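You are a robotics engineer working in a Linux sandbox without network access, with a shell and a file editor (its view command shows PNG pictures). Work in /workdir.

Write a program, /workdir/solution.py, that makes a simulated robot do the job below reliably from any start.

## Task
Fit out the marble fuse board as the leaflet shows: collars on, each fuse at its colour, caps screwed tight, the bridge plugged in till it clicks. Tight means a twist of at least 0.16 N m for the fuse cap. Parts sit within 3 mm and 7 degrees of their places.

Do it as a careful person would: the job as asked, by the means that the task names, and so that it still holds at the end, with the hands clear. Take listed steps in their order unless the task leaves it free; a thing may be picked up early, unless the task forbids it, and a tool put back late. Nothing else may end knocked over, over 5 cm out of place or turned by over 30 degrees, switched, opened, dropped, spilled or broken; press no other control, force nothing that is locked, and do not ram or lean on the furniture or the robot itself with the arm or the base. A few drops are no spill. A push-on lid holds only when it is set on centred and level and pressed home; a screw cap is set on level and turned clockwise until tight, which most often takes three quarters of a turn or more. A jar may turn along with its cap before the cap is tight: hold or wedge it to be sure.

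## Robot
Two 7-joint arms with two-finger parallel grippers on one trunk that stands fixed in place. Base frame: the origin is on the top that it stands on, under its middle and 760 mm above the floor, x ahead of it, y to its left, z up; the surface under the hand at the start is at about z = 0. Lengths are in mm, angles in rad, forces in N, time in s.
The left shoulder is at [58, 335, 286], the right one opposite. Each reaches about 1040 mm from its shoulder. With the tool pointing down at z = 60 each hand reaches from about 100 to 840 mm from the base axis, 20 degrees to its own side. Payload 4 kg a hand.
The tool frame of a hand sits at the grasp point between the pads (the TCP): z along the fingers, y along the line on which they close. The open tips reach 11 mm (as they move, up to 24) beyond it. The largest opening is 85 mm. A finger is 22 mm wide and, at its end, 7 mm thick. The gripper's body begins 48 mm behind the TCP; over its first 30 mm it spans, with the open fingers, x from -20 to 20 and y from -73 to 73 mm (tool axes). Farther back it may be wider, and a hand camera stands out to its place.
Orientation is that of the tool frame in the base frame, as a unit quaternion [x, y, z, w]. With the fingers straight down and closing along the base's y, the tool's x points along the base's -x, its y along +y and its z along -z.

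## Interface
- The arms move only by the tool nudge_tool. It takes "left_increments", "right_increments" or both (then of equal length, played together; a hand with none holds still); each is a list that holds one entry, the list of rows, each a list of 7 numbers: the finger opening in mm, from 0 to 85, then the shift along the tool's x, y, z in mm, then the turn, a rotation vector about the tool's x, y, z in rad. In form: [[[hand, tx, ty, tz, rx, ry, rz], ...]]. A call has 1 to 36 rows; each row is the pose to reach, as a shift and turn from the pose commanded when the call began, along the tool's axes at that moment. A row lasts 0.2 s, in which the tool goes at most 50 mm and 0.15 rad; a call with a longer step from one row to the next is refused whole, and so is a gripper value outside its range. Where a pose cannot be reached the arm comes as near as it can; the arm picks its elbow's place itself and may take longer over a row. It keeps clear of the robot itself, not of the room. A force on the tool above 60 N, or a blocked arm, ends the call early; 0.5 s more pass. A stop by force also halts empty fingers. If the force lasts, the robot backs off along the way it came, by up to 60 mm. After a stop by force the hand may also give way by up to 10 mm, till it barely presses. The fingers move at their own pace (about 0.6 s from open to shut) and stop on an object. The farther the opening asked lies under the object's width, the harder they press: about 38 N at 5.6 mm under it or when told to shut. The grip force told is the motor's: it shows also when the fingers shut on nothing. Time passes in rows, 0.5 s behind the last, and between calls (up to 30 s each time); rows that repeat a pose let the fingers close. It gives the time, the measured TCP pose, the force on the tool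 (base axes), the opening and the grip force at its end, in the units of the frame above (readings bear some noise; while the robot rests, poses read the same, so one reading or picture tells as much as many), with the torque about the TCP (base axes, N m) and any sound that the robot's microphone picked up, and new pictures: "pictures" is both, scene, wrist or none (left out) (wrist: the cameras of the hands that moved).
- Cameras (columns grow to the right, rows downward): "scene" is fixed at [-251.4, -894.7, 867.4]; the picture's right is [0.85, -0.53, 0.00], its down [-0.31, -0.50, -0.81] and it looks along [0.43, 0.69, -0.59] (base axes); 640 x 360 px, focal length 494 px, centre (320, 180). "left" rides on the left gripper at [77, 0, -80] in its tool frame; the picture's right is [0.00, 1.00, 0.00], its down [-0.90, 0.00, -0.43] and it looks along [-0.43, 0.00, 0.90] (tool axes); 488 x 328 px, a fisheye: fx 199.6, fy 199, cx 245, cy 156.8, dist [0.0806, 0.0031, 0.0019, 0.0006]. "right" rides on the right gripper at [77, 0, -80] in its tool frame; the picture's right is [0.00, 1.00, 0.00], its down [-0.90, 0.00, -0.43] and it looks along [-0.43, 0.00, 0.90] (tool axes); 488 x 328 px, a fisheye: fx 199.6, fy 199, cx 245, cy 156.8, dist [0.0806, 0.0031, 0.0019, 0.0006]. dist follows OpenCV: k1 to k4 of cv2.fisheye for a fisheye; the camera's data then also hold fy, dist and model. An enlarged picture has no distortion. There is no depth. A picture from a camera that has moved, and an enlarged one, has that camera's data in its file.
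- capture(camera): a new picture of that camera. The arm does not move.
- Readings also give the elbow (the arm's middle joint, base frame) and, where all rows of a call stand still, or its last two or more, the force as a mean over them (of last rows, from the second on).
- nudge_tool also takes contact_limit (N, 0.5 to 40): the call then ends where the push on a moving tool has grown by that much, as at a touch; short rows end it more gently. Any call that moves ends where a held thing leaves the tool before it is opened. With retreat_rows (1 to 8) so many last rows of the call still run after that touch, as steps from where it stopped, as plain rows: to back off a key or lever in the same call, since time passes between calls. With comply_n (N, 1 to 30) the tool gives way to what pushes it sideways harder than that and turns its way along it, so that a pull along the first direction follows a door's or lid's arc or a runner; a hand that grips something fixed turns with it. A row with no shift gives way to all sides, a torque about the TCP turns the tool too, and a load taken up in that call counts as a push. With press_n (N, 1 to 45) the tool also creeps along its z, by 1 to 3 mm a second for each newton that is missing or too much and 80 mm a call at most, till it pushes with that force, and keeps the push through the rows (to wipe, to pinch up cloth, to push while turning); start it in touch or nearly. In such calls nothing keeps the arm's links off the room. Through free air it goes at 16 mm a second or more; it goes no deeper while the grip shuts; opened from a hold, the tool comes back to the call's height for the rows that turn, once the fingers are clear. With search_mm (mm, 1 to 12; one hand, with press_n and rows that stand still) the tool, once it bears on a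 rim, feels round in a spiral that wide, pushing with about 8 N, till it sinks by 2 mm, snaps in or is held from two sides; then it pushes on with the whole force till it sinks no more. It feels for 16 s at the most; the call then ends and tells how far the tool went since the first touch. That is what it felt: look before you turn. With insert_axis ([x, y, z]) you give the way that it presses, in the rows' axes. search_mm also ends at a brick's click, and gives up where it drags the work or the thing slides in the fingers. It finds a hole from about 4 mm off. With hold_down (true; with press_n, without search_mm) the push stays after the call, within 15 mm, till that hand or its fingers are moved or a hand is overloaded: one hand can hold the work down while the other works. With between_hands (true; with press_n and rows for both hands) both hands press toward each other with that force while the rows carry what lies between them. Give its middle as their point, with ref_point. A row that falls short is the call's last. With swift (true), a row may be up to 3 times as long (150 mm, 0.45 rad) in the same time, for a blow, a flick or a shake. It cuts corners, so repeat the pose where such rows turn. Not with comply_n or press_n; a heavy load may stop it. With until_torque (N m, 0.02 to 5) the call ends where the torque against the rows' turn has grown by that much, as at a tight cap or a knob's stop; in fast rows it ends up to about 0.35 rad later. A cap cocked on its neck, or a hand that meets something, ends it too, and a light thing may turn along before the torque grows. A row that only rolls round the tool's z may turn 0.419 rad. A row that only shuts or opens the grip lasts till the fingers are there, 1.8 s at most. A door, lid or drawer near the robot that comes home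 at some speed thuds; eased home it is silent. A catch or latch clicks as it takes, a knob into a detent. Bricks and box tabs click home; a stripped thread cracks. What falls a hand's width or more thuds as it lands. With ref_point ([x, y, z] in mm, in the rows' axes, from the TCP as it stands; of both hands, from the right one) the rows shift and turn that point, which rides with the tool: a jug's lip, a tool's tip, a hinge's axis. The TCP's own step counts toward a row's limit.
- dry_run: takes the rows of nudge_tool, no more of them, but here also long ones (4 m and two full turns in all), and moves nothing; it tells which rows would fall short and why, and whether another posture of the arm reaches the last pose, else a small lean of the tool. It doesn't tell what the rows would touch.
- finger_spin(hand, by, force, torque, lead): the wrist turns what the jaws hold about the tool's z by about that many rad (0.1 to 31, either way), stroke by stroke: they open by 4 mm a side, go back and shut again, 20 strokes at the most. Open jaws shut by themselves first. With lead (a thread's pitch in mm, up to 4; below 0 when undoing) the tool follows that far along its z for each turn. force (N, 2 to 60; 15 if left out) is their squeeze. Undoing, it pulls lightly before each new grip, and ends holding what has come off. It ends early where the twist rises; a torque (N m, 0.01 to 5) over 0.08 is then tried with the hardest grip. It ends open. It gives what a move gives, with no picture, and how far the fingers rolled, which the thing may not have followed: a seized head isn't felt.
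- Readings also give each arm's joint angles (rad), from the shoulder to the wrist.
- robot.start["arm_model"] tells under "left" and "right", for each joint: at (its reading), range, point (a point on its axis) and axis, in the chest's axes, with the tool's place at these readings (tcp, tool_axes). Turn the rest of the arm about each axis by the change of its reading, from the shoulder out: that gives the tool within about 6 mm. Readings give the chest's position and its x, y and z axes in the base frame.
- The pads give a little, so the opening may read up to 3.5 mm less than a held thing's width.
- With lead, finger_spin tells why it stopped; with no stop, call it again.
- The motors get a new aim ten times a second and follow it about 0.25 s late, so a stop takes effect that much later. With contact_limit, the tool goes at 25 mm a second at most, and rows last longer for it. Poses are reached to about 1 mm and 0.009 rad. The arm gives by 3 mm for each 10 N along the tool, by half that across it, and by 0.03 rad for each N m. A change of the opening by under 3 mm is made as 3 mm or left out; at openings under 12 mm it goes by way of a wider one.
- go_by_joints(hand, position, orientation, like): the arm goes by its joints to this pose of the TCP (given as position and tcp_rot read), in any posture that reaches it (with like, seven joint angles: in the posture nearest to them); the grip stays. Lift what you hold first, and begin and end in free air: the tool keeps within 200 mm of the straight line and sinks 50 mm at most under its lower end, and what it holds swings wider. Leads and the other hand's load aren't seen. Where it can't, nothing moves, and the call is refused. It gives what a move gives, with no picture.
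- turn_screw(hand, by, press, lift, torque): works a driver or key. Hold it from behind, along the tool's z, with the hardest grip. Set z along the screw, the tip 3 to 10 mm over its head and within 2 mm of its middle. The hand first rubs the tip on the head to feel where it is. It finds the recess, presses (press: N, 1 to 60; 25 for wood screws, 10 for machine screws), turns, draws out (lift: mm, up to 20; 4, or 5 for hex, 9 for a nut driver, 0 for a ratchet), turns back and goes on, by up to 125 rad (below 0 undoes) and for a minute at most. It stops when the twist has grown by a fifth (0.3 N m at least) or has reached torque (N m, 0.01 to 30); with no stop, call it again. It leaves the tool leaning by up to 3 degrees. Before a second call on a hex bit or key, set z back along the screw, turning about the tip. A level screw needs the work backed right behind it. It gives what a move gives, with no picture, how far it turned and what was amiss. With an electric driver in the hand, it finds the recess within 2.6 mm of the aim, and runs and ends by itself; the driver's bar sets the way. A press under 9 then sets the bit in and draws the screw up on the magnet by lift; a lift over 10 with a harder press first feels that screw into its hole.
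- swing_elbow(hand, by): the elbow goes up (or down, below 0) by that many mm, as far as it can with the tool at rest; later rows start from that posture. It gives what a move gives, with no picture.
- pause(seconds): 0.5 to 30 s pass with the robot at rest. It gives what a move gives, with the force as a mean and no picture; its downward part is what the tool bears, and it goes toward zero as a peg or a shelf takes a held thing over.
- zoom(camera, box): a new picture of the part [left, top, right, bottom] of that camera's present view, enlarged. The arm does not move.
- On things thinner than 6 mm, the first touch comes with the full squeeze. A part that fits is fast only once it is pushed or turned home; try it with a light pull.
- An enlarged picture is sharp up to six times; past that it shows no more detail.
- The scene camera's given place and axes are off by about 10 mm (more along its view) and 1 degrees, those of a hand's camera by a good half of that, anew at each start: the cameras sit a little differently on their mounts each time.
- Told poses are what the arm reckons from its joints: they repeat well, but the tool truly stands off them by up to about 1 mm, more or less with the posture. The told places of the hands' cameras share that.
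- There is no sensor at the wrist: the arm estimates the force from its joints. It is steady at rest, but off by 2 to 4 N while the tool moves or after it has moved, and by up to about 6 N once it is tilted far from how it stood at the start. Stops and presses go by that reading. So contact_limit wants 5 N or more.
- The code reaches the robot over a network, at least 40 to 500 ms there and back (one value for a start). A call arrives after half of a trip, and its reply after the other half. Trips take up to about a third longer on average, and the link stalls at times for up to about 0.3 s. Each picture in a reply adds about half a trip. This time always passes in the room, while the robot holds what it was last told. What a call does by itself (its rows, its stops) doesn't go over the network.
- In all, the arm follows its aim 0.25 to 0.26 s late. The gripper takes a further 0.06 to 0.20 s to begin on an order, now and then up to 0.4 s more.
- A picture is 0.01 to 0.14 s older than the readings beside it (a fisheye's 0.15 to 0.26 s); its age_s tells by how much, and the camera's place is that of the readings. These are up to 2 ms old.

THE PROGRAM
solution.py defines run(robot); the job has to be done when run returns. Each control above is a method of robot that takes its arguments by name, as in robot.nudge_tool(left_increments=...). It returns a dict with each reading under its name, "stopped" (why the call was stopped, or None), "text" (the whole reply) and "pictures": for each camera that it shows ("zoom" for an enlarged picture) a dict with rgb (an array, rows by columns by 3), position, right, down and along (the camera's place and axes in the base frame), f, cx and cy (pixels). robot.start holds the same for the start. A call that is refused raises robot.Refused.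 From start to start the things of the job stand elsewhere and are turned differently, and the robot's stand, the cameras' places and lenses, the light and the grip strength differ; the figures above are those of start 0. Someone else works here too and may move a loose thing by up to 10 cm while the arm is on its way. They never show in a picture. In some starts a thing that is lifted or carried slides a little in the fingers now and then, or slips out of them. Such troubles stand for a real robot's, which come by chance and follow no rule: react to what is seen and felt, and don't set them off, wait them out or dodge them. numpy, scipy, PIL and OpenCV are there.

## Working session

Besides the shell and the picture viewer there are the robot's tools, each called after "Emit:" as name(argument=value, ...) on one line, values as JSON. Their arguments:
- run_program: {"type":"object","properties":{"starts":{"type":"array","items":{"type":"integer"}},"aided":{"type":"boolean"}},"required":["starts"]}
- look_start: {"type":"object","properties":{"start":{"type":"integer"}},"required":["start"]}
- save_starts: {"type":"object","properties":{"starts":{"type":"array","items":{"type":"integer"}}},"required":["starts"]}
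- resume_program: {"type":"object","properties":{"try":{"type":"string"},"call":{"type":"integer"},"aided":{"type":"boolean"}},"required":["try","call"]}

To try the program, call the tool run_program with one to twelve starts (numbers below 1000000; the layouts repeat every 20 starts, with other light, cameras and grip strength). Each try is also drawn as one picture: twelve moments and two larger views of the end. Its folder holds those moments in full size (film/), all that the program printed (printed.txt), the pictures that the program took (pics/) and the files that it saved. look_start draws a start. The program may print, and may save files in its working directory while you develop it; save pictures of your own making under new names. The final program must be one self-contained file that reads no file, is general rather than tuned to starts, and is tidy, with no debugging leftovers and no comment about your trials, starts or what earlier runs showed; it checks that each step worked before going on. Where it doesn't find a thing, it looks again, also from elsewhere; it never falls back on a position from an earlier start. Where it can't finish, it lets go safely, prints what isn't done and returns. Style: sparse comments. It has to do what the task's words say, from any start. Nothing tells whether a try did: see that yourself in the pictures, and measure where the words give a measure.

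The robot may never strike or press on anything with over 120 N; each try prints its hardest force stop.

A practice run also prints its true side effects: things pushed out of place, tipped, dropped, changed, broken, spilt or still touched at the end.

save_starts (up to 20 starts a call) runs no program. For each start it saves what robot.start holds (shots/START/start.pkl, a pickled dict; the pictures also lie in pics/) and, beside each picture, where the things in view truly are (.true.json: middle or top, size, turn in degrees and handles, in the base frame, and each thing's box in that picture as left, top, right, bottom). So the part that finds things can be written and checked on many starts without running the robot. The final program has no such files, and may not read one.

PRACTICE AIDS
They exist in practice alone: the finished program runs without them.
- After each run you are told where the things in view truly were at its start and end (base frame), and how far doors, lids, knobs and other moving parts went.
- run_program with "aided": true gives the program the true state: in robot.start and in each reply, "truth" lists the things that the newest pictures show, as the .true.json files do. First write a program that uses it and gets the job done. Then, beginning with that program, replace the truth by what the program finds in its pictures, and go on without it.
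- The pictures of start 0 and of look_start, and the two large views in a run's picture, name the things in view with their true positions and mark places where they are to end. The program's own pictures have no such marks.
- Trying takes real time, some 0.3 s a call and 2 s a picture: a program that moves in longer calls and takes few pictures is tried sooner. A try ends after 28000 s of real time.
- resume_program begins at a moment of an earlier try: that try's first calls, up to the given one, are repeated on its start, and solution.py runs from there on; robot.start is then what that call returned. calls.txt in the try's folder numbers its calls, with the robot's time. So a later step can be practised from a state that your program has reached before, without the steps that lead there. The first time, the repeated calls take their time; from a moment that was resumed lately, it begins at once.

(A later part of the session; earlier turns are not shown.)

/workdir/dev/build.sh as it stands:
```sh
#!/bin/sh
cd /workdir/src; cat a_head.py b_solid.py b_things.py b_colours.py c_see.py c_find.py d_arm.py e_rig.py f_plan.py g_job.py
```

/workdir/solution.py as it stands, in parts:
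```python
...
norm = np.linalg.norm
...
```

View /tmp/m.png

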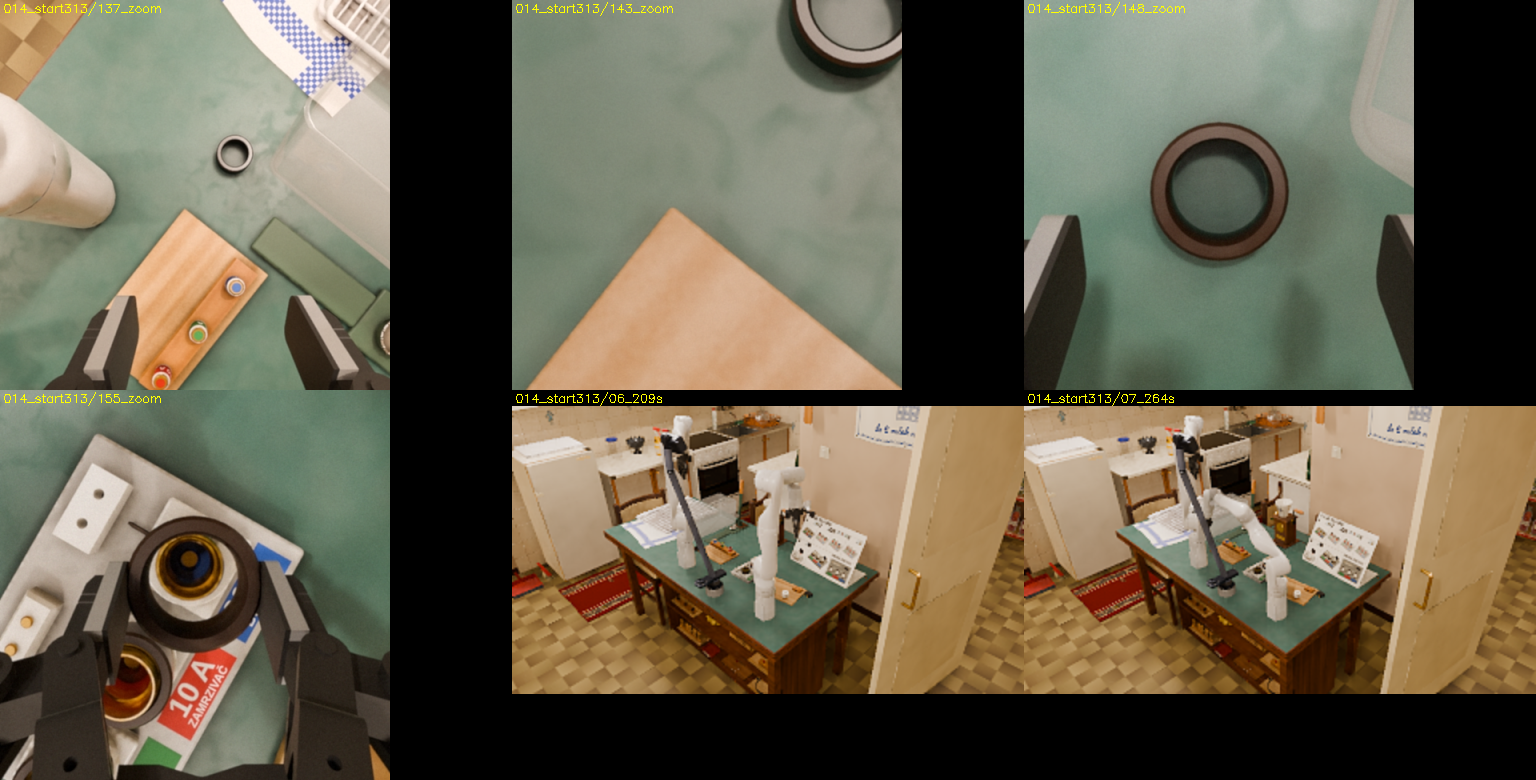

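View /tmp/m2.png

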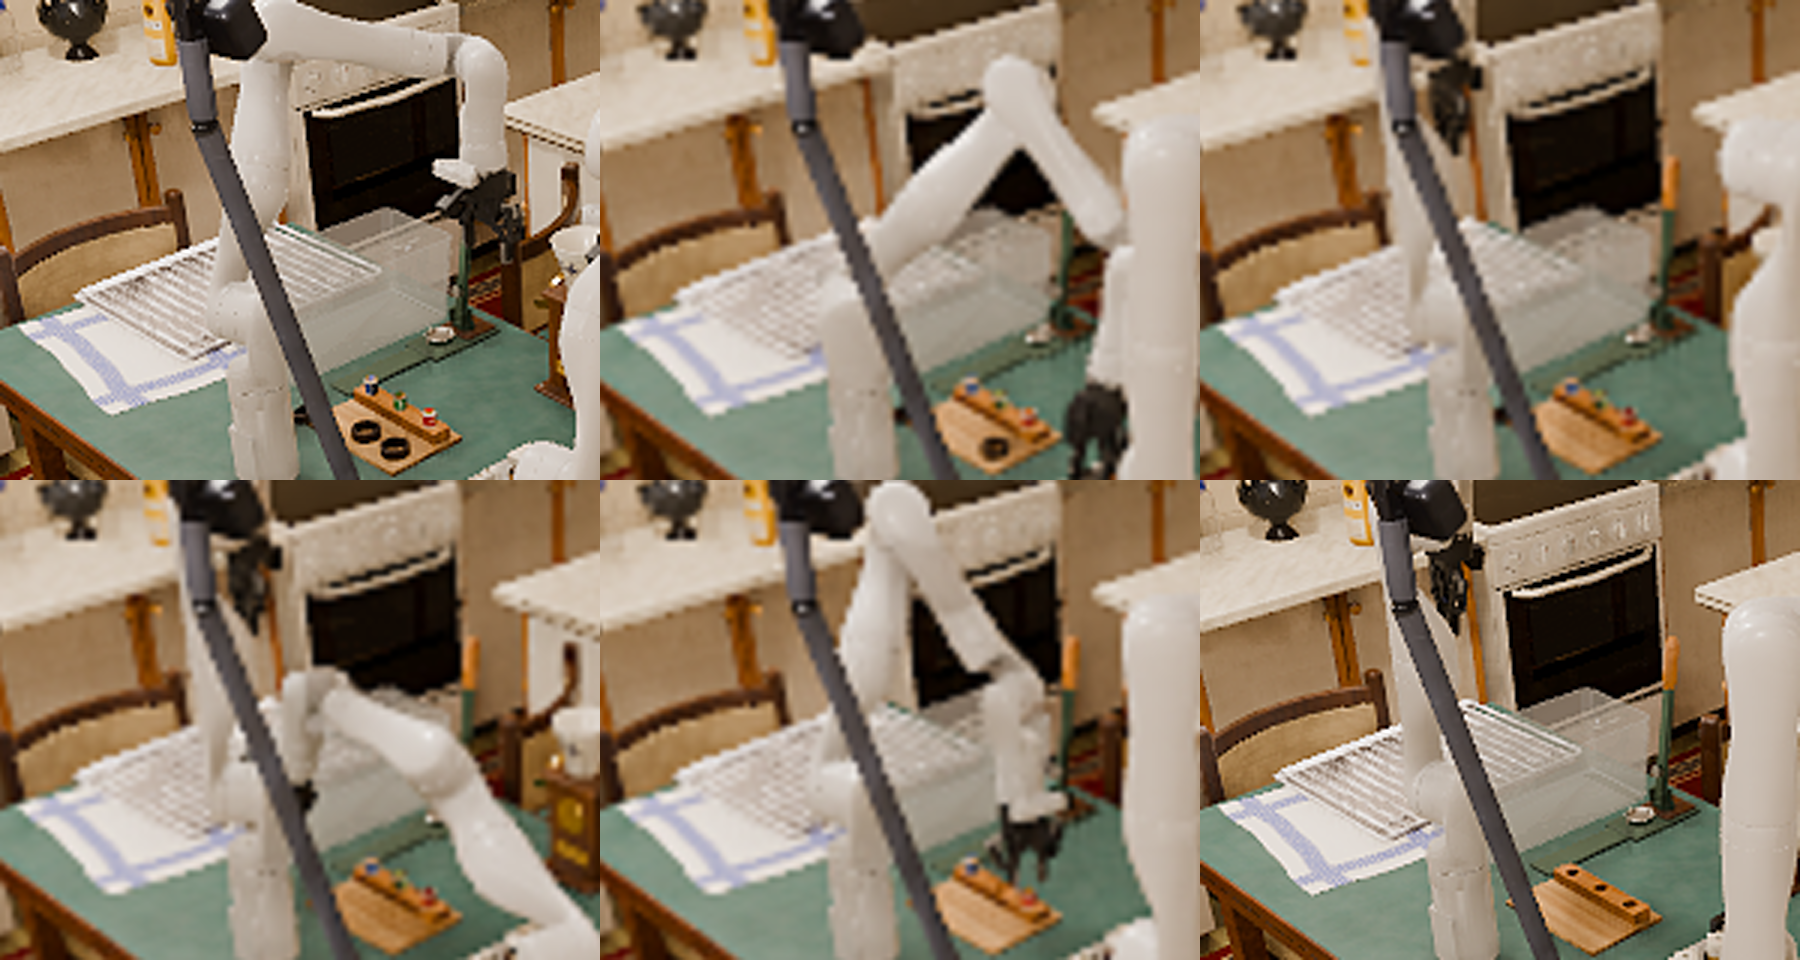

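Emit:
run_program(starts=[300,301,305,306,310,311,315,317,333,349,352,355])

```text
start 300: the program ran to its end; ended at 719 s after 291 calls; force stops 0; side effects: none; picture: runs/015_start300/film.png
truly, at the start (base frame, mm): marble fuse board middle [257.0, 17.0, 30.0], turned -87.0 degrees; socket collar middle [225.0, 365.0, 19.0], turned -90.0 degrees; green fuse middle [300.0, 290.0, 35.0], turned -90.0 degrees; socket collar middle [225.0, 290.0, 19.0], turned -90.0 degrees; red fuse middle [300.0, 215.0, 35.0], turned -90.0 degrees; socket collar middle [209.0, 183.0, 19.0], turned -104.0 degrees; blue fuse middle [300.0, 365.0, 35.0], turned -90.0 degrees; two pin bridge middle [304.0, -374.0, 9.0], turned -139.0 degrees; fuse cap middle [282.0, -205.0, 28.0], turned 88.0 degrees; fuse cap middle [225.0, -230.0, 28.0], turned -90.0 degrees; fuse cap middle [188.0, -328.0, 28.0], turned -70.0 degrees; coffee mill crank middle [600.0, 36.0, 237.0], turned to 0.0 degrees (shut 0.0, open 360.0); fuse board leaflet middle [584.0, -157.0, 133.0], turned -89.0 degrees; nutcracker lever middle [603.0, 448.0, 200.0], turned to 100.0 degrees (shut 0.0, open 100.0); cap board middle [260.0, -230.0, 13.0], turned -90.0 degrees; fuse rack middle [260.0, 290.0, 16.0], turned -90.0 degrees
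truly, at the end (base frame, mm): marble fuse board middle [258.0, 17.0, 30.0], turned -87.0 degrees; socket collar middle [240.0, 84.0, 45.0], turned -95.0 degrees; green fuse middle [240.0, 84.0, 53.0], turned -76.0 degrees; socket collar middle [244.0, 15.0, 45.0], turned -44.0 degrees; red fuse middle [244.0, 16.0, 53.0], turned -81.0 degrees; socket collar middle [248.0, -52.0, 45.0], turned -30.0 degrees; blue fuse middle [248.0, -52.0, 53.0], turned 130.0 degrees; two pin bridge middle [311.0, -47.0, 45.0], turned -87.0 degrees; fuse cap middle [244.0, 16.0, 66.0], turned 108.0 degrees; fuse cap middle [248.0, -52.0, 66.0], turned -69.0 degrees; fuse cap middle [240.0, 84.0, 66.0], turned -103.0 degrees; crisper box middle [425.0, 606.0, 86.0], turned -90.0 degrees; nutcracker lever middle [603.0, 448.0, 200.0], turned to 100.0 degrees (shut 0.0, open 100.0)
truly, parts that move: coffee mill crank turns from 0 (shut) to 360 (open) degrees: 0 at the start, 0 to 0 on the way, 0 at the end; nutcracker lever turns from 0 (shut) to 100 (open) degrees: 100 at the start, 100 to 100 on the way, 100 at the end
collar on the red socket: the fingers did not close on the part
The fuse board is fitted out.

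start 301: the program ran to its end; ended at 755 s after 268 calls; force stops 0; side effects: none; picture: runs/015_start301/film.png
truly, at the start (base frame, mm): marble fuse board middle [310.0, 80.0, 30.0], turned -90.0 degrees; socket collar middle [257.0, 451.0, 19.0], turned 144.0 degrees; green fuse middle [350.0, 340.0, 35.0], turned -90.0 degrees; socket collar middle [275.0, 340.0, 19.0], turned -90.0 degrees; red fuse middle [350.0, 265.0, 35.0], turned -90.0 degrees; socket collar middle [275.0, 265.0, 19.0], turned -90.0 degrees; blue fuse middle [350.0, 415.0, 35.0], turned -90.0 degrees; two pin bridge middle [341.0, -329.0, 9.0], turned -53.0 degrees; fuse cap middle [247.0, -104.0, 28.0], turned 131.0 degrees; fuse cap middle [239.0, -175.0, 28.0], turned -89.0 degrees; fuse cap middle [252.0, -349.0, 18.0], turned 43.0 degrees; coffee mill crank middle [650.0, 86.0, 237.0], turned to 0.0 degrees (shut 0.0, open 360.0); nutcracker lever middle [652.0, 498.0, 200.0], turned to 100.0 degrees (shut 0.0, open 100.0); cap board middle [304.0, -178.0, 13.0], turned -89.0 degrees; fuse rack middle [310.0, 340.0, 16.0], turned -90.0 degrees; fuse board leaflet middle [662.0, -124.0, 133.0], turned -92.0 degrees
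truly, at the end (base frame, mm): marble fuse board middle [310.0, 80.0, 30.0], turned -90.0 degrees; socket collar middle [295.0, 12.0, 45.0], turned 133.0 degrees; green fuse middle [296.0, 149.0, 53.0], turned -153.0 degrees; socket collar middle [296.0, 148.0, 45.0], turned -79.0 degrees; red fuse middle [296.0, 80.0, 53.0], turned -103.0 degrees; socket collar middle [296.0, 80.0, 45.0], turned -75.0 degrees; blue fuse middle [296.0, 13.0, 53.0], turned -126.0 degrees; two pin bridge middle [359.0, 14.0, 45.0], turned 89.0 degrees; fuse cap middle [296.0, 12.0, 66.0], turned 98.0 degrees; fuse cap middle [296.0, 80.0, 66.0], turned -3.0 degrees; fuse cap middle [296.0, 148.0, 66.0], turned 41.0 degrees
truly, parts that move: coffee mill crank turns from 0 (shut) to 360 (open) degrees: 0 at the start, 0 to 0 on the way, 0 at the end; nutcracker lever turns from 0 (shut) to 100 (open) degrees: 100 at the start, 100 to 100 on the way, 100 at the end
The fuse board is fitted out.

start 305: the program ran to its end; ended at 699 s after 268 calls; force stops 0; side effects: none; picture: runs/015_start305/film.png
truly, at the start (base frame, mm): marble fuse board middle [329.0, 50.0, 30.0], turned -8.0 degrees; socket collar middle [300.0, 370.0, 19.0], turned -5.0 degrees; green fuse middle [350.0, 290.0, 35.0], turned -90.0 degrees; socket collar middle [275.0, 290.0, 19.0], turned -90.0 degrees; red fuse middle [350.0, 215.0, 35.0], turned -90.0 degrees; socket collar middle [299.0, 218.0, 19.0], turned 180.0 degrees; blue fuse middle [350.0, 365.0, 35.0], turned -90.0 degrees; two pin bridge middle [368.0, -374.0, 9.0], turned -173.0 degrees; fuse cap middle [249.0, -129.0, 28.0], turned -163.0 degrees; fuse cap middle [326.0, -227.0, 28.0], turned 162.0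 degrees; fuse cap middle [317.0, -305.0, 28.0], turned 134.0 degrees; nutcracker lever middle [653.0, 448.0, 200.0], turned to 100.0 degrees (shut 0.0, open 100.0); coffee mill crank middle [650.0, 36.0, 237.0], turned to 0.0 degrees (shut 0.0, open 360.0); cap board middle [310.0, -230.0, 13.0], turned -90.0 degrees; fuse board leaflet middle [638.0, -297.0, 133.0], turned -83.0 degrees; nutcracker middle [513.0, 448.0, 29.0], turned -90.0 degrees
truly, at the end (base frame, mm): marble fuse board middle [328.0, 48.0, 30.0], turned -7.0 degrees; socket collar middle [394.0, 26.0, 45.0], turned -125.0 degrees; green fuse middle [260.0, 44.0, 53.0], turned -99.0 degrees; socket collar middle [259.0, 43.0, 45.0], turned -41.0 degrees; red fuse middle [327.0, 35.0, 53.0], turned -129.0 degrees; socket collar middle [327.0, 34.0, 45.0], turned -145.0 degrees; blue fuse middle [394.0, 26.0, 53.0], turned -174.0 degrees; two pin bridge middle [400.0, 89.0, 45.0], turned -8.0 degrees; fuse cap middle [394.0, 26.0, 66.0], turned -92.0 degrees; fuse cap middle [327.0, 35.0, 66.0], turned -96.0 degrees; fuse cap middle [259.0, 43.0, 66.0], turned 134.0 degrees; crisper box middle [475.0, 606.0, 86.0], turned -90.0 degrees
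truly, parts that move: nutcracker lever turns from 0 (shut) to 100 (open) degrees: 100 at the start, 100 to 100 on the way, 100 at the end; coffee mill crank turns from 0 (shut) to 360 (open) degrees: 0 at the start, 0 to 0 on the way, 0 at the end
The fuse board is fitted out.

start 306: the program ran to its end; ended at 725 s after 275 calls; force stops 0; side effects: none; picture: runs/015_start306/film.png
truly, at the start (base frame, mm): marble fuse board middle [354.0, 23.0, 30.0], turned -178.0 degrees; socket collar middle [275.0, 365.0, 19.0], turned -90.0 degrees; green fuse middle [350.0, 290.0, 35.0], turned -90.0 degrees; socket collar middle [275.0, 290.0, 19.0], turned -90.0 degrees; red fuse middle [350.0, 215.0, 35.0], turned -90.0 degrees; socket collar middle [275.0, 215.0, 19.0], turned -90.0 degrees; blue fuse middle [350.0, 365.0, 35.0], turned -90.0 degrees; two pin bridge middle [316.0, -379.0, 13.0], turned 135.0 degrees; fuse cap middle [294.0, -153.0, 28.0], turned 124.0 degrees; fuse cap middle [272.0, -238.0, 28.0], turned -92.0 degrees; fuse cap middle [247.0, -329.0, 28.0], turned 180.0 degrees; coffee mill crank middle [650.0, 36.0, 237.0], turned to 0.0 degrees (shut 0.0, open 360.0); nutcracker lever middle [652.0, 448.0, 200.0], turned to 100.0 degrees (shut 0.0, open 100.0); cap board middle [307.0, -239.0, 13.0], turned -92.0 degrees; fuse board leaflet middle [635.0, -319.0, 133.0], turned -91.0 degrees; fuse rack middle [310.0, 290.0, 16.0], turned -90.0 degrees
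truly, at the end (base frame, mm): marble fuse board middle [355.0, 23.0, 30.0], turned -178.0 degrees; socket collar middle [354.0, 38.0, 45.0], turned -82.0 degrees; green fuse middle [422.0, 40.0, 53.0], turned -59.0 degrees; socket collar middle [422.0, 40.0, 45.0], turned -165.0 degrees; red fuse middle [354.0, 37.0, 53.0], turned -106.0 degrees; socket collar middle [286.0, 35.0, 45.0], turned -72.0 degrees; blue fuse middle [287.0, 35.0, 53.0], turned -102.0 degrees; two pin bridge middle [291.0, -28.0, 45.0], turned 2.0 degrees; fuse cap middle [286.0, 35.0, 66.0], turned 142.0 degrees; fuse cap middle [354.0, 37.0, 66.0], turned -93.0 degrees; fuse cap middle [422.0, 40.0, 66.0], turned -93.0 degrees; crisper box middle [475.0, 606.0, 86.0], turned -90.0 degrees
truly, parts that move: coffee mill crank turns from 0 (shut) to 360 (open) degrees: 0 at the start, 0 to 0 on the way, 0 at the end; nutcracker lever turns from 0 (shut) to 100 (open) degrees: 100 at the start, 100 to 100 on the way, 100 at the end
cap on the red socket: the fingers did not close on the part
The fuse board is fitted out.

start 310: the program ran to its end; ended at 735 s after 277 calls; force stops 0; side effects: none; picture: runs/015_start310/film.png
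truly, at the start (base frame, mm): marble fuse board middle [309.0, -25.0, 30.0], turned -97.0 degrees; socket collar middle [240.0, 337.0, 19.0], turned 162.0 degrees; green fuse middle [350.0, 240.0, 35.0], turned -90.0 degrees; socket collar middle [275.0, 256.0, 19.0], turned 22.0 degrees; red fuse middle [350.0, 165.0, 35.0], turned -90.0 degrees; socket collar middle [296.0, 134.0, 19.0], turned -6.0 degrees; blue fuse middle [350.0, 315.0, 35.0], turned -90.0 degrees; two pin bridge middle [354.0, -407.0, 15.0], turned 88.0 degrees; fuse cap middle [272.0, -187.0, 28.0], turned -78.0 degrees; fuse cap middle [312.0, -278.0, 28.0], turned 47.0 degrees; fuse cap middle [241.0, -361.0, 28.0], turned 37.0 degrees; nutcracker lever middle [653.0, 398.0, 200.0], turned to 100.0 degrees (shut 0.0, open 100.0); coffee mill crank middle [650.0, -14.0, 237.0], turned to 0.0 degrees (shut 0.0, open 360.0); nutcracker middle [513.0, 398.0, 29.0], turned -90.0 degrees; fuse rack middle [310.0, 240.0, 16.0], turned -90.0 degrees; cap board middle [310.0, -280.0, 13.0], turned -90.0 degrees
truly, at the end (base frame, mm): marble fuse board middle [309.0, -24.0, 30.0], turned -97.0 degrees; socket collar middle [295.0, -23.0, 45.0], turned 112.0 degrees; green fuse middle [304.0, 45.0, 53.0], turned -144.0 degrees; socket collar middle [303.0, 45.0, 45.0], turned 24.0 degrees; red fuse middle [296.0, -23.0, 53.0], turned -130.0 degrees; socket collar middle [287.0, -91.0, 45.0], turned 49.0 degrees; blue fuse middle [287.0, -90.0, 53.0], turned -170.0 degrees; two pin bridge middle [350.0, -96.0, 45.0], turned 83.0 degrees; fuse cap middle [287.0, -90.0, 66.0], turned -55.0 degrees; fuse cap middle [295.0, -23.0, 66.0], turned 57.0 degrees; fuse cap middle [303.0, 45.0, 66.0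], turned 106.0 degrees; crisper box middle [475.0, 556.0, 86.0], turned -90.0 degrees
truly, parts that move: nutcracker lever turns from 0 (shut) to 100 (open) degrees: 100 at the start, 100 to 100 on the way, 100 at the end; coffee mill crank turns from 0 (shut) to 360 (open) degrees: 0 at the start, 0 to 0 on the way, 0 at the end
The fuse board is fitted out.

start 311: the program ran to its end; ended at 673 s after 264 calls; force stops 0; side effects: none; picture: runs/015_start311/film.png
truly, at the start (base frame, mm): marble fuse board middle [350.0, -16.0, 30.0], turned 98.0 degrees; socket collar middle [288.0, 343.0, 19.0], turned -57.0 degrees; green fuse middle [350.0, 240.0, 35.0], turned -90.0 degrees; socket collar middle [275.0, 240.0, 19.0], turned -90.0 degrees; red fuse middle [350.0, 165.0, 35.0], turned -90.0 degrees; socket collar middle [275.0, 165.0, 19.0], turned -90.0 degrees; blue fuse middle [350.0, 315.0, 35.0], turned -90.0 degrees; two pin bridge middle [295.0, -436.0, 9.0], turned 23.0 degrees; fuse cap middle [261.0, -175.0, 28.0], turned -111.0 degrees; fuse cap middle [276.0, -264.0, 28.0], turned -52.0 degrees; fuse cap middle [278.0, -336.0, 28.0], turned 35.0 degrees; coffee mill crank middle [650.0, -14.0, 237.0], turned to 0.0 degrees (shut 0.0, open 360.0); nutcracker lever middle [652.0, 398.0, 200.0], turned to 100.0 degrees (shut 0.0, open 100.0); nutcracker middle [513.0, 398.0, 29.0], turned -90.0 degrees; fuse rack middle [310.0, 240.0, 16.0], turned -90.0 degrees; cap board middle [310.0, -280.0, 13.0], turned -90.0 degrees
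truly, at the end (base frame, mm): marble fuse board middle [350.0, -16.0, 30.0], turned 98.0 degrees; socket collar middle [374.0, -82.0, 45.0], turned -154.0 degrees; green fuse middle [374.0, -82.0, 53.0], turned -103.0 degrees; socket collar middle [364.0, -15.0, 45.0], turned -84.0 degrees; red fuse middle [364.0, -15.0, 53.0], turned -93.0 degrees; socket collar middle [355.0, 54.0, 45.0], turned -90.0 degrees; blue fuse middle [356.0, 53.0, 53.0], turned -77.0 degrees; two pin bridge middle [293.0, 43.0, 45.0], turned 97.0 degrees; fuse cap middle [355.0, 53.0, 66.0], turned -4.0 degrees; fuse cap middle [364.0, -14.0, 66.0], turned -18.0 degrees; fuse cap middle [373.0, -82.0, 66.0], turned 102.0 degrees; crisper box middle [475.0, 556.0, 86.0], turned -90.0 degrees
truly, parts that move: coffee mill crank turns from 0 (shut) to 360 (open) degrees: 0 at the start, 0 to 0 on the way, 0 at the end; nutcracker lever turns from 0 (shut) to 100 (open) degrees: 100 at the start, 100 to 100 on the way, 100 at the end
The fuse board is fitted out.

start 315: the program ran to its end; ended at 737 s after 255 calls; force stops 0; side effects: none; picture: runs/015_start315/film.png
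truly, at the start (base frame, mm): marble fuse board middle [341.0, -18.0, 30.0], turned -76.0 degrees; socket collar middle [275.0, 315.0, 19.0], turned -90.0 degrees; green fuse middle [350.0, 240.0, 35.0], turned -90.0 degrees; socket collar middle [275.0, 240.0, 19.0], turned -90.0 degrees; red fuse middle [350.0, 165.0, 35.0], turned -90.0 degrees; socket collar middle [267.0, 158.0, 19.0], turned -81.0 degrees; blue fuse middle [350.0, 315.0, 35.0], turned -90.0 degrees; two pin bridge middle [348.0, -372.0, 33.0], turned -93.0 degrees; fuse cap middle [325.0, -230.0, 28.0], turned 177.0 degrees; fuse cap middle [251.0, -313.0, 28.0], turned -131.0 degrees; fuse cap middle [281.0, -391.0, 28.0], turned 25.0 degrees; nutcracker lever middle [653.0, 398.0, 200.0], turned to 100.0 degrees (shut 0.0, open 100.0); coffee mill crank middle [650.0, -14.0, 237.0], turned to 0.0 degrees (shut 0.0, open 360.0); fuse rack middle [310.0, 240.0, 16.0], turned -90.0 degrees; nutcracker middle [513.0, 398.0, 29.0], turned -90.0 degrees; fuse board leaflet middle [622.0, -330.0, 133.0], turned -101.0 degrees
truly, at the end (base frame, mm): marble fuse board middle [341.0, -18.0, 30.0], turned -76.0 degrees; socket collar middle [311.0, 45.0, 45.0], turned -90.0 degrees; green fuse middle [311.0, 45.0, 53.0], turned -93.0 degrees; socket collar middle [328.0, -21.0, 45.0], turned -152.0 degrees; red fuse middle [328.0, -21.0, 53.0], turned -79.0 degrees; socket collar middle [345.0, -88.0, 45.0], turned -77.0 degrees; blue fuse middle [345.0, -87.0, 53.0], turned -146.0 degrees; two pin bridge middle [405.0, -70.0, 45.0], turned -76.0 degrees; fuse cap middle [345.0, -88.0, 66.0], turned -164.0 degrees; fuse cap middle [328.0, -22.0, 66.0], turned -120.0 degrees; fuse cap middle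 [311.0, 44.0, 66.0], turned 40.0 degrees; crisper box middle [475.0, 556.0, 86.0], turned -90.0 degrees
truly, parts that move: nutcracker lever turns from 0 (shut) to 100 (open) degrees: 100 at the start, 100 to 100 on the way, 100 at the end; coffee mill crank turns from 0 (shut) to 360 (open) degrees: 0 at the start, 0 to 0 on the way, 0 at the end
The fuse board is fitted out.

start 317: the program ran to its end; ended at 952 s after 392 calls; force stops 0; side effects: none; picture: runs/015_start317/film.png
truly, at the start (base frame, mm): marble fuse board middle [297.0, -36.0, 30.0], turned 165.0 degrees; socket collar middle [219.0, 346.0, 19.0], turned -40.0 degrees; green fuse middle [300.0, 240.0, 35.0], turned -90.0 degrees; socket collar middle [200.0, 221.0, 19.0], turned 164.0 degrees; red fuse middle [300.0, 165.0, 35.0], turned -90.0 degrees; socket collar middle [227.0, 143.0, 19.0], turned 98.0 degrees; blue fuse middle [300.0, 315.0, 35.0], turned -90.0 degrees; two pin bridge middle [307.0, -451.0, 9.0], turned -95.0 degrees; fuse cap middle [276.0, -238.0, 28.0], turned 176.0 degrees; fuse cap middle [234.0, -316.0, 28.0], turned 30.0 degrees; fuse cap middle [191.0, -387.0, 28.0], turned 121.0 degrees; fuse board leaflet middle [580.0, -302.0, 133.0], turned -98.0 degrees; coffee mill crank middle [600.0, -14.0, 237.0], turned to 0.0 degrees (shut 0.0, open 360.0); nutcracker lever middle [603.0, 398.0, 200.0], turned to 100.0 degrees (shut 0.0, open 100.0); fuse rack middle [260.0, 240.0, 16.0], turned -90.0 degrees; nutcracker middle [463.0, 398.0, 29.0], turned -90.0 degrees
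truly, at the end (base frame, mm): marble fuse board middle [297.0, -36.0, 30.0], turned 165.0 degrees; socket collar middle [367.0, -41.0, 45.0], turned -135.0 degrees; green fuse middle [367.0, -40.0, 53.0], turned -61.0 degrees; socket collar middle [235.0, -5.0, 45.0], turned -169.0 degrees; red fuse middle [301.0, -23.0, 53.0], turned -75.0 degrees; socket collar middle [301.0, -22.0, 45.0], turned 140.0 degrees; blue fuse middle [236.0, -5.0, 53.0], turned -64.0 degrees; two pin bridge middle [221.0, -66.0, 45.0], turned -15.0 degrees; fuse cap middle [367.0, -40.0, 66.0], turned 145.0 degrees; fuse cap middle [235.0, -5.0, 66.0], turned -76.0 degrees; fuse cap middle [301.0, -22.0, 66.0], turned 82.0 degrees; crisper box middle [425.0, 556.0, 86.0], turned -90.0 degrees
truly, parts that move: coffee mill crank turns from 0 (shut) to 360 (open) degrees: 0 at the start, 0 to 0 on the way, 0 at the end; nutcracker lever turns from 0 (shut) to 100 (open) degrees: 100 at the start, 100 to 100 on the way, 100 at the end
cap on the green socket: the part slipped out of the fingers
cap on the blue socket: the part is not where it was
The fuse board is fitted out.

start 333: the program ran to its end; ended at 743 s after 282 calls; force stops 0; side effects: none; picture: runs/015_start333/film.png
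truly, at the start (base frame, mm): marble fuse board middle [277.0, -11.0, 30.0], turned 0.0 degrees; socket collar middle [195.0, 414.0, 15.0], turned -37.0 degrees; green fuse middle [300.0, 290.0, 35.0], turned -90.0 degrees; socket collar middle [225.0, 290.0, 19.0], turned -90.0 degrees; red fuse middle [300.0, 215.0, 35.0], turned -90.0 degrees; socket collar middle [225.0, 215.0, 19.0], turned -90.0 degrees; blue fuse middle [300.0, 365.0, 35.0], turned -90.0 degrees; two pin bridge middle [317.0, -389.0, 9.0], turned 80.0 degrees; fuse cap middle [252.0, -186.0, 28.0], turned -61.0 degrees; fuse cap middle [194.0, -248.0, 28.0], turned 174.0 degrees; fuse cap middle [216.0, -322.0, 28.0], turned -63.0 degrees; coffee mill crank middle [600.0, 36.0, 237.0], turned to 0.0 degrees (shut 0.0, open 360.0); fuse board leaflet middle [612.0, -291.0, 133.0], turned -92.0 degrees; nutcracker lever middle [603.0, 448.0, 200.0], turned to 100.0 degrees (shut 0.0, open 100.0); cap board middle [256.0, -258.0, 13.0], turned -82.0 degrees; fuse rack middle [260.0, 290.0, 16.0], turned -90.0 degrees
truly, at the end (base frame, mm): marble fuse board middle [277.0, -11.0, 30.0], turned 0.0 degrees; socket collar middle [345.0, -26.0, 45.0], turned -58.0 degrees; green fuse middle [209.0, -24.0, 53.0], turned -93.0 degrees; socket collar middle [209.0, -25.0, 45.0], turned -53.0 degrees; red fuse middle [276.0, -25.0, 53.0], turned -148.0 degrees; socket collar middle [277.0, -25.0, 45.0], turned -63.0 degrees; blue fuse middle [344.0, -26.0, 53.0], turned -78.0 degrees; two pin bridge middle [343.0, 37.0, 45.0], turned 0.0 degrees; fuse cap middle [345.0, -26.0, 66.0], turned -76.0 degrees; fuse cap middle [277.0, -25.0, 66.0], turned -136.0 degrees; fuse cap middle [209.0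, -25.0, 66.0], turned -52.0 degrees; crisper box middle [425.0, 606.0, 86.0], turned -90.0 degrees; nutcracker lever middle [603.0, 448.0, 200.0], turned to 100.0 degrees (shut 0.0, open 100.0)
truly, parts that move: coffee mill crank turns from 0 (shut) to 360 (open) degrees: 0 at the start, 0 to 0 on the way, 0 at the end; nutcracker lever turns from 0 (shut) to 100 (open) degrees: 100 at the start, 100 to 100 on the way, 100 at the end
The fuse board is fitted out.

start 349: the program ran to its end; ended at 770 s after 288 calls; force stops 0; side effects: none; picture: runs/015_start349/film.png
truly, at the start (base frame, mm): marble fuse board middle [352.0, 29.0, 30.0], turned 57.0 degrees; socket collar middle [275.0, 431.0, 9.0], turned -37.0 degrees; green fuse middle [350.0, 290.0, 35.0], turned -90.0 degrees; socket collar middle [239.0, 314.0, 19.0], turned -137.0 degrees; red fuse middle [350.0, 215.0, 35.0], turned -90.0 degrees; socket collar middle [275.0, 215.0, 19.0], turned -90.0 degrees; blue fuse middle [350.0, 365.0, 35.0], turned -90.0 degrees; two pin bridge middle [318.0, -367.0, 9.0], turned -90.0 degrees; fuse cap middle [300.0, -157.0, 28.0], turned -172.0 degrees; fuse cap middle [243.0, -222.0, 28.0], turned -38.0 degrees; fuse cap middle [207.0, -410.0, 18.0], turned -7.0 degrees; nutcracker lever middle [652.0, 448.0, 200.0], turned to 100.0 degrees (shut 0.0, open 100.0); coffee mill crank middle [650.0, 36.0, 237.0], turned to 0.0 degrees (shut 0.0, open 360.0); fuse rack middle [310.0, 290.0, 16.0], turned -90.0 degrees; nutcracker middle [513.0, 448.0, 29.0], turned -90.0 degrees; cap board middle [310.0, -230.0, 13.0], turned -90.0 degrees
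truly, at the end (base frame, mm): marble fuse board middle [352.0, 29.0, 30.0], turned 57.0 degrees; socket collar middle [402.0, 78.0, 45.0], turned 109.0 degrees; green fuse middle [327.0, -36.0, 53.0], turned -141.0 degrees; socket collar middle [327.0, -36.0, 45.0], turned -108.0 degrees; red fuse middle [364.0, 21.0, 53.0], turned -111.0 degrees; socket collar middle [364.0, 21.0, 45.0], turned -70.0 degrees; blue fuse middle [401.0, 78.0, 53.0], turned -121.0 degrees; two pin bridge middle [348.0, 111.0, 45.0], turned 57.0 degrees; fuse cap middle [364.0, 21.0, 66.0], turned -150.0 degrees; fuse cap middle [327.0, -35.0, 66.0], turned -64.0 degrees; fuse cap middle [401.0, 78.0, 66.0], turned -20.0 degrees; crisper box middle [475.0, 606.0, 86.0], turned -90.0 degrees
truly, parts that move: nutcracker lever turns from 0 (shut) to 100 (open) degrees: 100 at the start, 100 to 100 on the way, 100 at the end; coffee mill crank turns from 0 (shut) to 360 (open) degrees: 0 at the start, 0 to 0 on the way, 0 at the end
The fuse board is fitted out.

start 352: the program ran to its end; ended at 826 s after 334 calls; force stops 0; side effects: none; picture: runs/015_start352/film.png
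truly, at the start (base frame, mm): marble fuse board middle [296.0, -68.0, 30.0], turned -25.0 degrees; socket collar middle [213.0, 325.0, 14.0], turned -127.0 degrees; green fuse middle [300.0, 190.0, 35.0], turned -90.0 degrees; socket collar middle [217.0, 242.0, 19.0], turned 127.0 degrees; red fuse middle [300.0, 115.0, 35.0], turned -90.0 degrees; socket collar middle [225.0, 115.0, 19.0], turned -90.0 degrees; blue fuse middle [300.0, 265.0, 35.0], turned -90.0 degrees; two pin bridge middle [256.0, -375.0, 19.0], turned -89.0 degrees; fuse cap middle [212.0, -226.0, 28.0], turned -177.0 degrees; fuse cap middle [245.0, -307.0, 28.0], turned -160.0 degrees; fuse cap middle [247.0, -434.0, 28.0], turned -176.0 degrees; coffee mill crank middle [600.0, -64.0, 237.0], turned to 0.0 degrees (shut 0.0, open 360.0); fuse board leaflet middle [580.0, -345.0, 133.0], turned -86.0 degrees; nutcracker lever middle [603.0, 348.0, 200.0], turned to 100.0 degrees (shut 0.0, open 100.0); fuse rack middle [260.0, 190.0, 16.0], turned -90.0 degrees; cap board middle [251.0, -324.0, 13.0], turned -88.0 degrees
truly, at the end (base frame, mm): marble fuse board middle [296.0, -68.0, 30.0], turned -24.0 degrees; socket collar middle [229.0, -53.0, 45.0], turned -57.0 degrees; green fuse middle [229.0, -54.0, 53.0], turned -117.0 degrees; socket collar middle [290.0, -81.0, 45.0], turned -162.0 degrees; red fuse middle [291.0, -82.0, 53.0], turned -100.0 degrees; socket collar middle [352.0, -109.0, 45.0], turned -35.0 degrees; blue fuse middle [352.0, -109.0, 53.0], turned -47.0 degrees; two pin bridge middle [376.0, -51.0, 45.0], turned -25.0 degrees; fuse cap middle [290.0, -81.0, 66.0], turned -126.0 degrees; fuse cap middle [352.0, -109.0, 66.0], turned 145.0 degrees; fuse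 cap middle [228.0, -53.0, 66.0], turned -161.0 degrees; crisper box middle [425.0, 506.0, 86.0], turned -90.0 degrees
truly, parts that move: coffee mill crank turns from 0 (shut) to 360 (open) degrees: 0 at the start, 0 to 0 on the way, 0 at the end; nutcracker lever turns from 0 (shut) to 100 (open) degrees: 100 at the start, 100 to 100 on the way, 100 at the end
collar on the green socket: the part slipped out of the fingers
collar on the green socket: the fingers did not close on the part
The fuse board is fitted out.

start 355: the program ran to its end; ended at 718 s after 287 calls; force stops 0; side effects: none; picture: runs/015_start355/film.png
truly, at the start (base frame, mm): marble fuse board middle [341.0, -18.0, 30.0], turned -76.0 degrees; socket collar middle [275.0, 315.0, 19.0], turned -90.0 degrees; green fuse middle [350.0, 240.0, 35.0], turned -90.0 degrees; socket collar middle [275.0, 240.0, 19.0], turned -90.0 degrees; red fuse middle [350.0, 165.0, 35.0], turned -90.0 degrees; socket collar middle [267.0, 158.0, 19.0], turned -81.0 degrees; blue fuse middle [350.0, 315.0, 35.0], turned -90.0 degrees; two pin bridge middle [348.0, -372.0, 33.0], turned -93.0 degrees; fuse cap middle [325.0, -230.0, 28.0], turned 177.0 degrees; fuse cap middle [251.0, -313.0, 28.0], turned -131.0 degrees; fuse cap middle [281.0, -390.0, 28.0], turned 25.0 degrees; coffee mill crank middle [650.0, -14.0, 237.0], turned to 0.0 degrees (shut 0.0, open 360.0); fuse rack middle [310.0, 240.0, 16.0], turned -90.0 degrees; nutcracker lever middle [652.0, 398.0, 200.0], turned to 100.0 degrees (shut 0.0, open 100.0); fuse board leaflet middle [623.0, -330.0, 133.0], turned -101.0 degrees; cap board middle [312.0, -295.0, 13.0], turned -93.0 degrees
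truly, at the end (base frame, mm): marble fuse board middle [341.0, -19.0, 30.0], turned -76.0 degrees; socket collar middle [311.0, 43.0, 45.0], turned -37.0 degrees; green fuse middle [311.0, 43.0, 53.0], turned -150.0 degrees; socket collar middle [328.0, -23.0, 45.0], turned -34.0 degrees; red fuse middle [328.0, -23.0, 53.0], turned -118.0 degrees; socket collar middle [345.0, -89.0, 45.0], turned -48.0 degrees; blue fuse middle [345.0, -88.0, 53.0], turned 178.0 degrees; two pin bridge middle [405.0, -71.0, 45.0], turned -76.0 degrees; fuse cap middle [345.0, -89.0, 66.0], turned -95.0 degrees; fuse cap middle [328.0, -23.0, 66.0], turned -108.0 degrees; fuse cap middle [311.0, 43.0, 66.0], turned 30.0 degrees; crisper box middle [475.0, 556.0, 86.0], turned -90.0 degrees
truly, parts that move: coffee mill crank turns from 0 (shut) to 360 (open) degrees: 0 at the start, 0 to 0 on the way, 0 at the end; nutcracker lever turns from 0 (shut) to 100 (open) degrees: 100 at the start, 100 to 100 on the way, 100 at the end
collar on the green socket: the fingers did not close on the part
The fuse board is fitted out.
```

```bash
cd /workdir; dev/build.sh | cmp - solution.py && echo "file unchanged"; for d in runs/014_* runs/015_*; do cmp -s $d/solution.py solution.py || echo "differs $d"; done
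for d in runs/014_* runs/015_*; do sed "s|^|${d#runs/}: |" $d/printed.txt | grep -v 'fitted out'; done; grep -l 'fitted out' runs/01[45]_*/printed.txt | wc -l
python3 - <<'E'
import numpy as np
# board x,y,turn ; collars ; fuses g,r,b ; caps ; bridge x,y,turn
R={
300:((258,17,-87),[(240,84),(244,15),(248,-52)],[(240,84),(244,16),(248,-52)],[(244,16),(248,-52),(240,84)],(311,-47,-87)),
301:((310,80,-90),[(295,12),(296,148),(296,80)],[(296,149),(296,80),(296,13)],[(296,12),(296,80),(296,148)],(359,14,89)),
305:((328,48,-7),[(394,26),(259,43),(327,34)],[(260,44),(327,35),(394,26)],[(394,26),(327,35),(259,43)],(400,89,-8)),
306:((355,23,-178),[(354,38),(422,40),(286,35)],[(422,40),(354,37),(287,35)],[(286,35),(354,37),(422,40)],(291,-28,2)),
310:((309,-24,-97),[(295,-23),(303,45),(287,-91)],[(304,45),(296,-23),(287,-90)],[(287,-90),(295,-23),(303,45)],(350,-96,83)),
311:((350,-16,98),[(374,-82),(364,-15),(355,54)],[(374,-82),(364,-15),(356,53)],[(355,53),(364,-14),(373,-82)],(293,43,97)),
315:((341,-18,-76),[(311,45),(328,-21),(345,-88)],[(311,45),(328,-21),(345,-87)],[(345,-88),(328,-22),(311,44)],(405,-70,-76)),
317:((297,-36,165),[(367,-41),(235,-5),(301,-22)],[(367,-40),(301,-23),(236,-5)],[(367,-40),(235,-5),(301,-22)],(221,-66,-15)),
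333:((277,-11,0),[(345,-26),(209,-25),(277,-25)],[(209,-24),(276,-25),(344,-26)],[(345,-26),(277,-25),(209,-25)],(343,37,0)),
349:((352,29,57),[(402,78),(327,-36),(364,21)],[(327,-36),(364,21),(401,78)],[(364,21),(327,-35),(401,78)],(348,111,57)),
352:((296,-68,-24),[(229,-53),(290,-81),(352,-109)],[(229,-54),(291,-82),(352,-109)],[(290,-81),(352,-109),(228,-53)],(376,-51,-25)),
355:((341,-19,-76),[(311,43),(328,-23),(345,-89)],[(311,43),(328,-23),(345,-88)],[(345,-89),(328,-23),(311,43)],(405,-71,-76)),
}
S=np.array([(-68,-14),(0,-14),(68,-14)])
for k,(b,co,fu,ca,br) in R.items():
    a=np.radians(b[2]); M=np.array([[np.cos(a),-np.sin(a)],[np.sin(a),np.cos(a)]])
    W=S@M.T+b[:2]; P=M@[66,49]+b[:2]
    near=lambda L:max(np.linalg.norm(np.array(L)-w,axis=1).min() for w in W)
    print(k,'collar %.1f fuse %.1f cap %.1f bridge %.1f mm, %d deg'%(near(co),np.linalg.norm(np.array(fu)-W,axis=1).max(),near(ca),np.linalg.norm(P-br[:2]),abs((br[2]-b[2]+90)%180-90)))
E
```

```text
file unchanged
014_start309: collar on the red socket: the fingers did not close on the part
014_start312: bridge: the fingers did not close on the part
014_start313: collar on the blue socket: the fingers did not close on the part
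015_start300: collar on the red socket: the fingers did not close on the part
015_start306: cap on the red socket: the fingers did not close on the part
015_start317: cap on the green socket: the part slipped out of the fingers
015_start317: cap on the blue socket: the part is not where it was
015_start352: collar on the green socket: the part slipped out of the fingers
015_start352: collar on the green socket: the fingers did not close on the part
015_start355: collar on the green socket: the fingers did not close on the part
24
300 collar 1.3 fuse 0.6 cap 0.6 bridge 0.9 mm, 0 deg
301 collar 1.0 fuse 1.0 cap 0.0 bridge 0.0 mm, 1 deg
305 collar 0.7 fuse 2.0 cap 1.1 bridge 0.7 mm, 1 deg
306 collar 1.1 fuse 0.8 cap 0.8 bridge 0.4 mm, 0 deg
310 collar 1.2 fuse 1.1 cap 0.7 bridge 0.7 mm, 0 deg
311 collar 1.0 fuse 1.6 cap 0.7 bridge 0.8 mm, 1 deg
315 collar 1.3 fuse 1.2 cap 1.3 bridge 0.5 mm, 0 deg
317 collar 1.2 fuse 1.1 cap 0.7 bridge 0.5 mm, 0 deg
333 collar 1.0 fuse 1.4 cap 1.0 bridge 1.0 mm, 0 deg
349 collar 1.3 fuse 0.5 cap 0.7 bridge 1.1 mm, 0 deg
352 collar 0.8 fuse 1.4 cap 0.7 bridge 0.9 mm, 1 deg
355 collar 1.3 fuse 1.2 cap 1.3 bridge 0.5 mm, 0 deg
```

View /workdir/runs/015_start317/film.png

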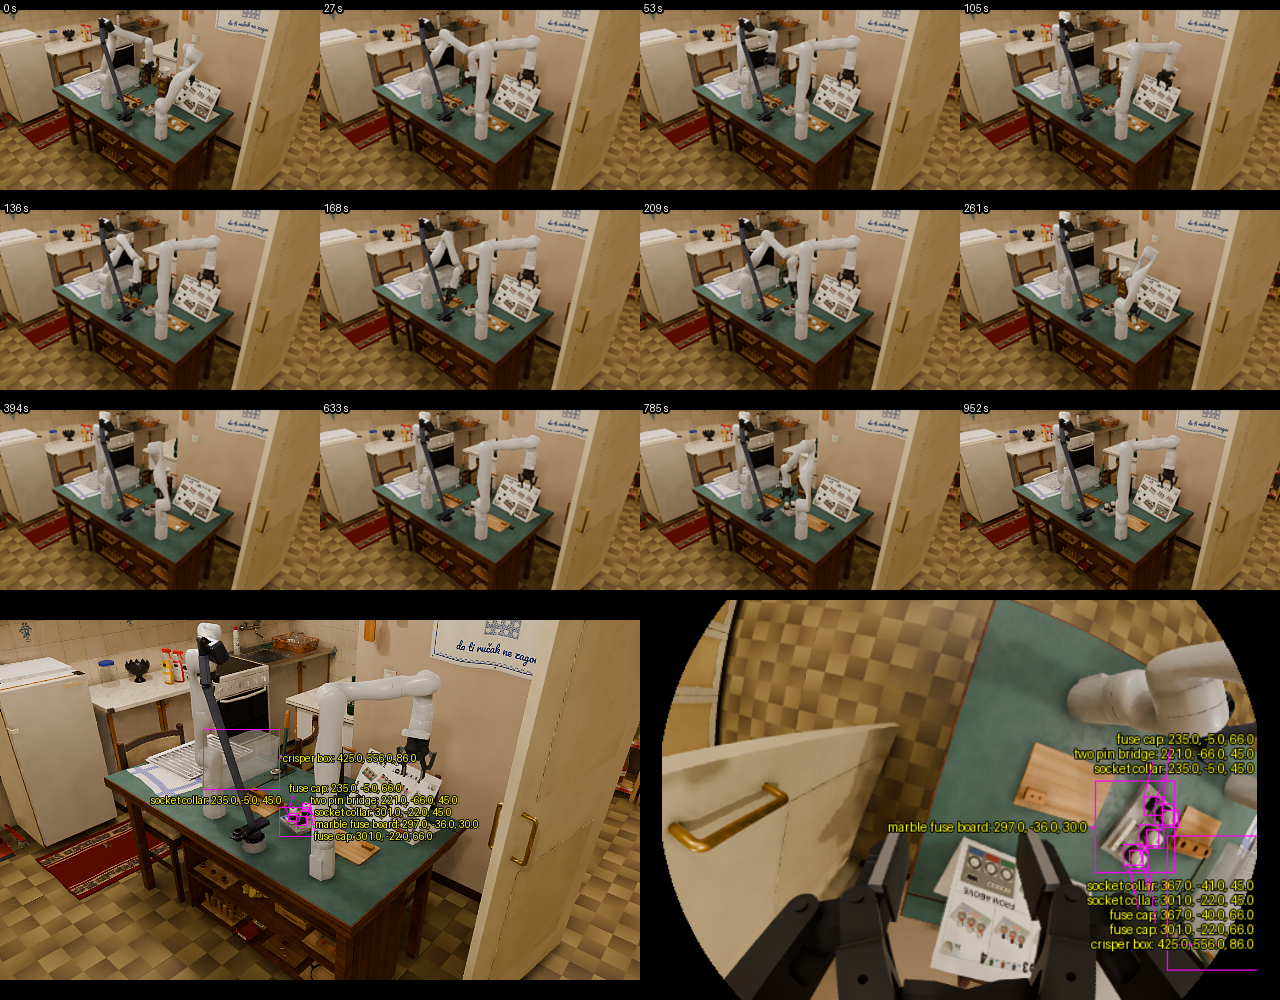

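View /workdir/runs/015_start352/film.png

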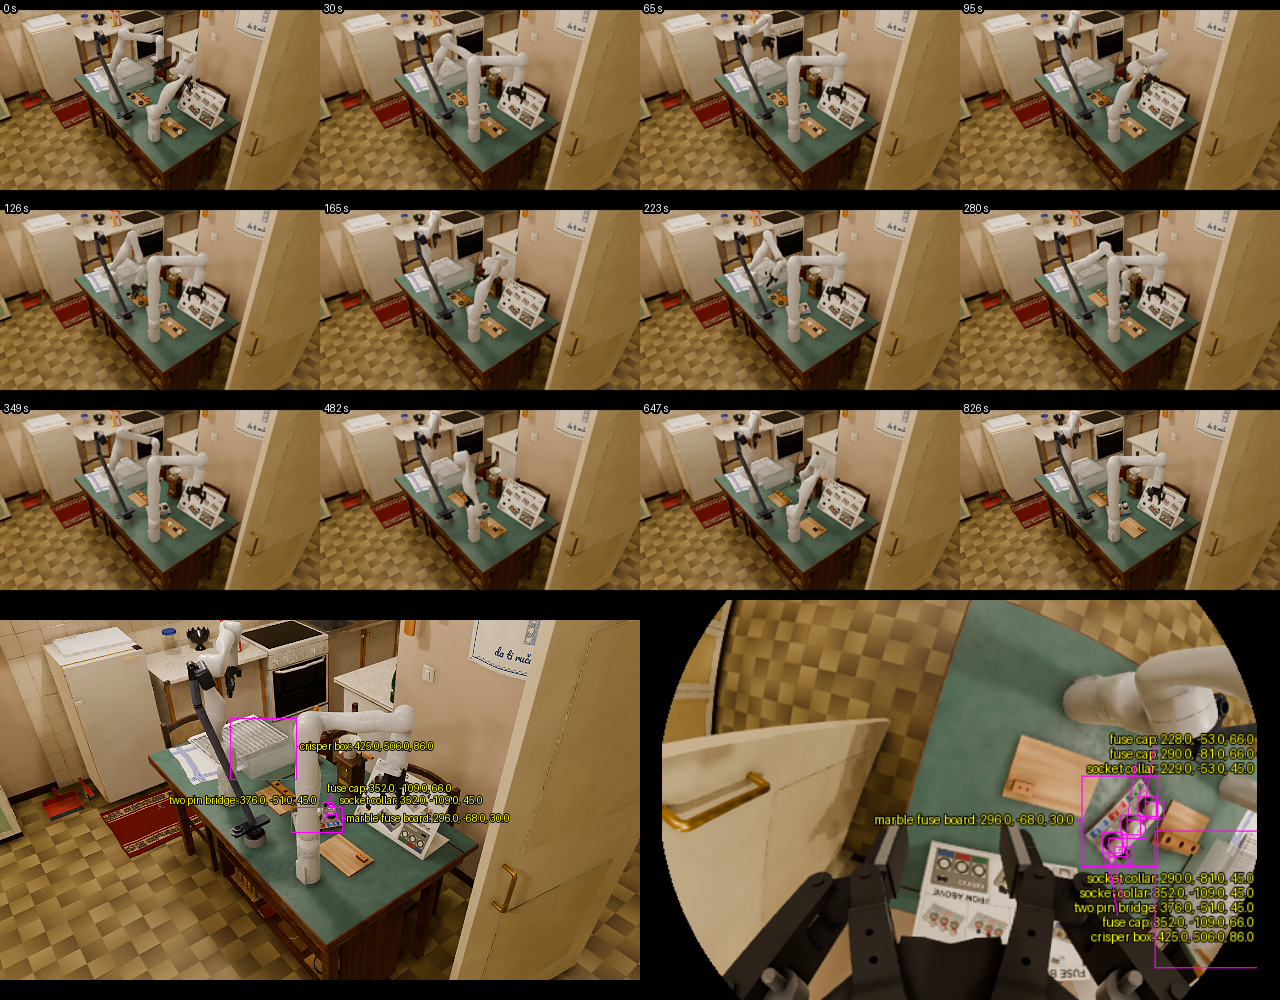

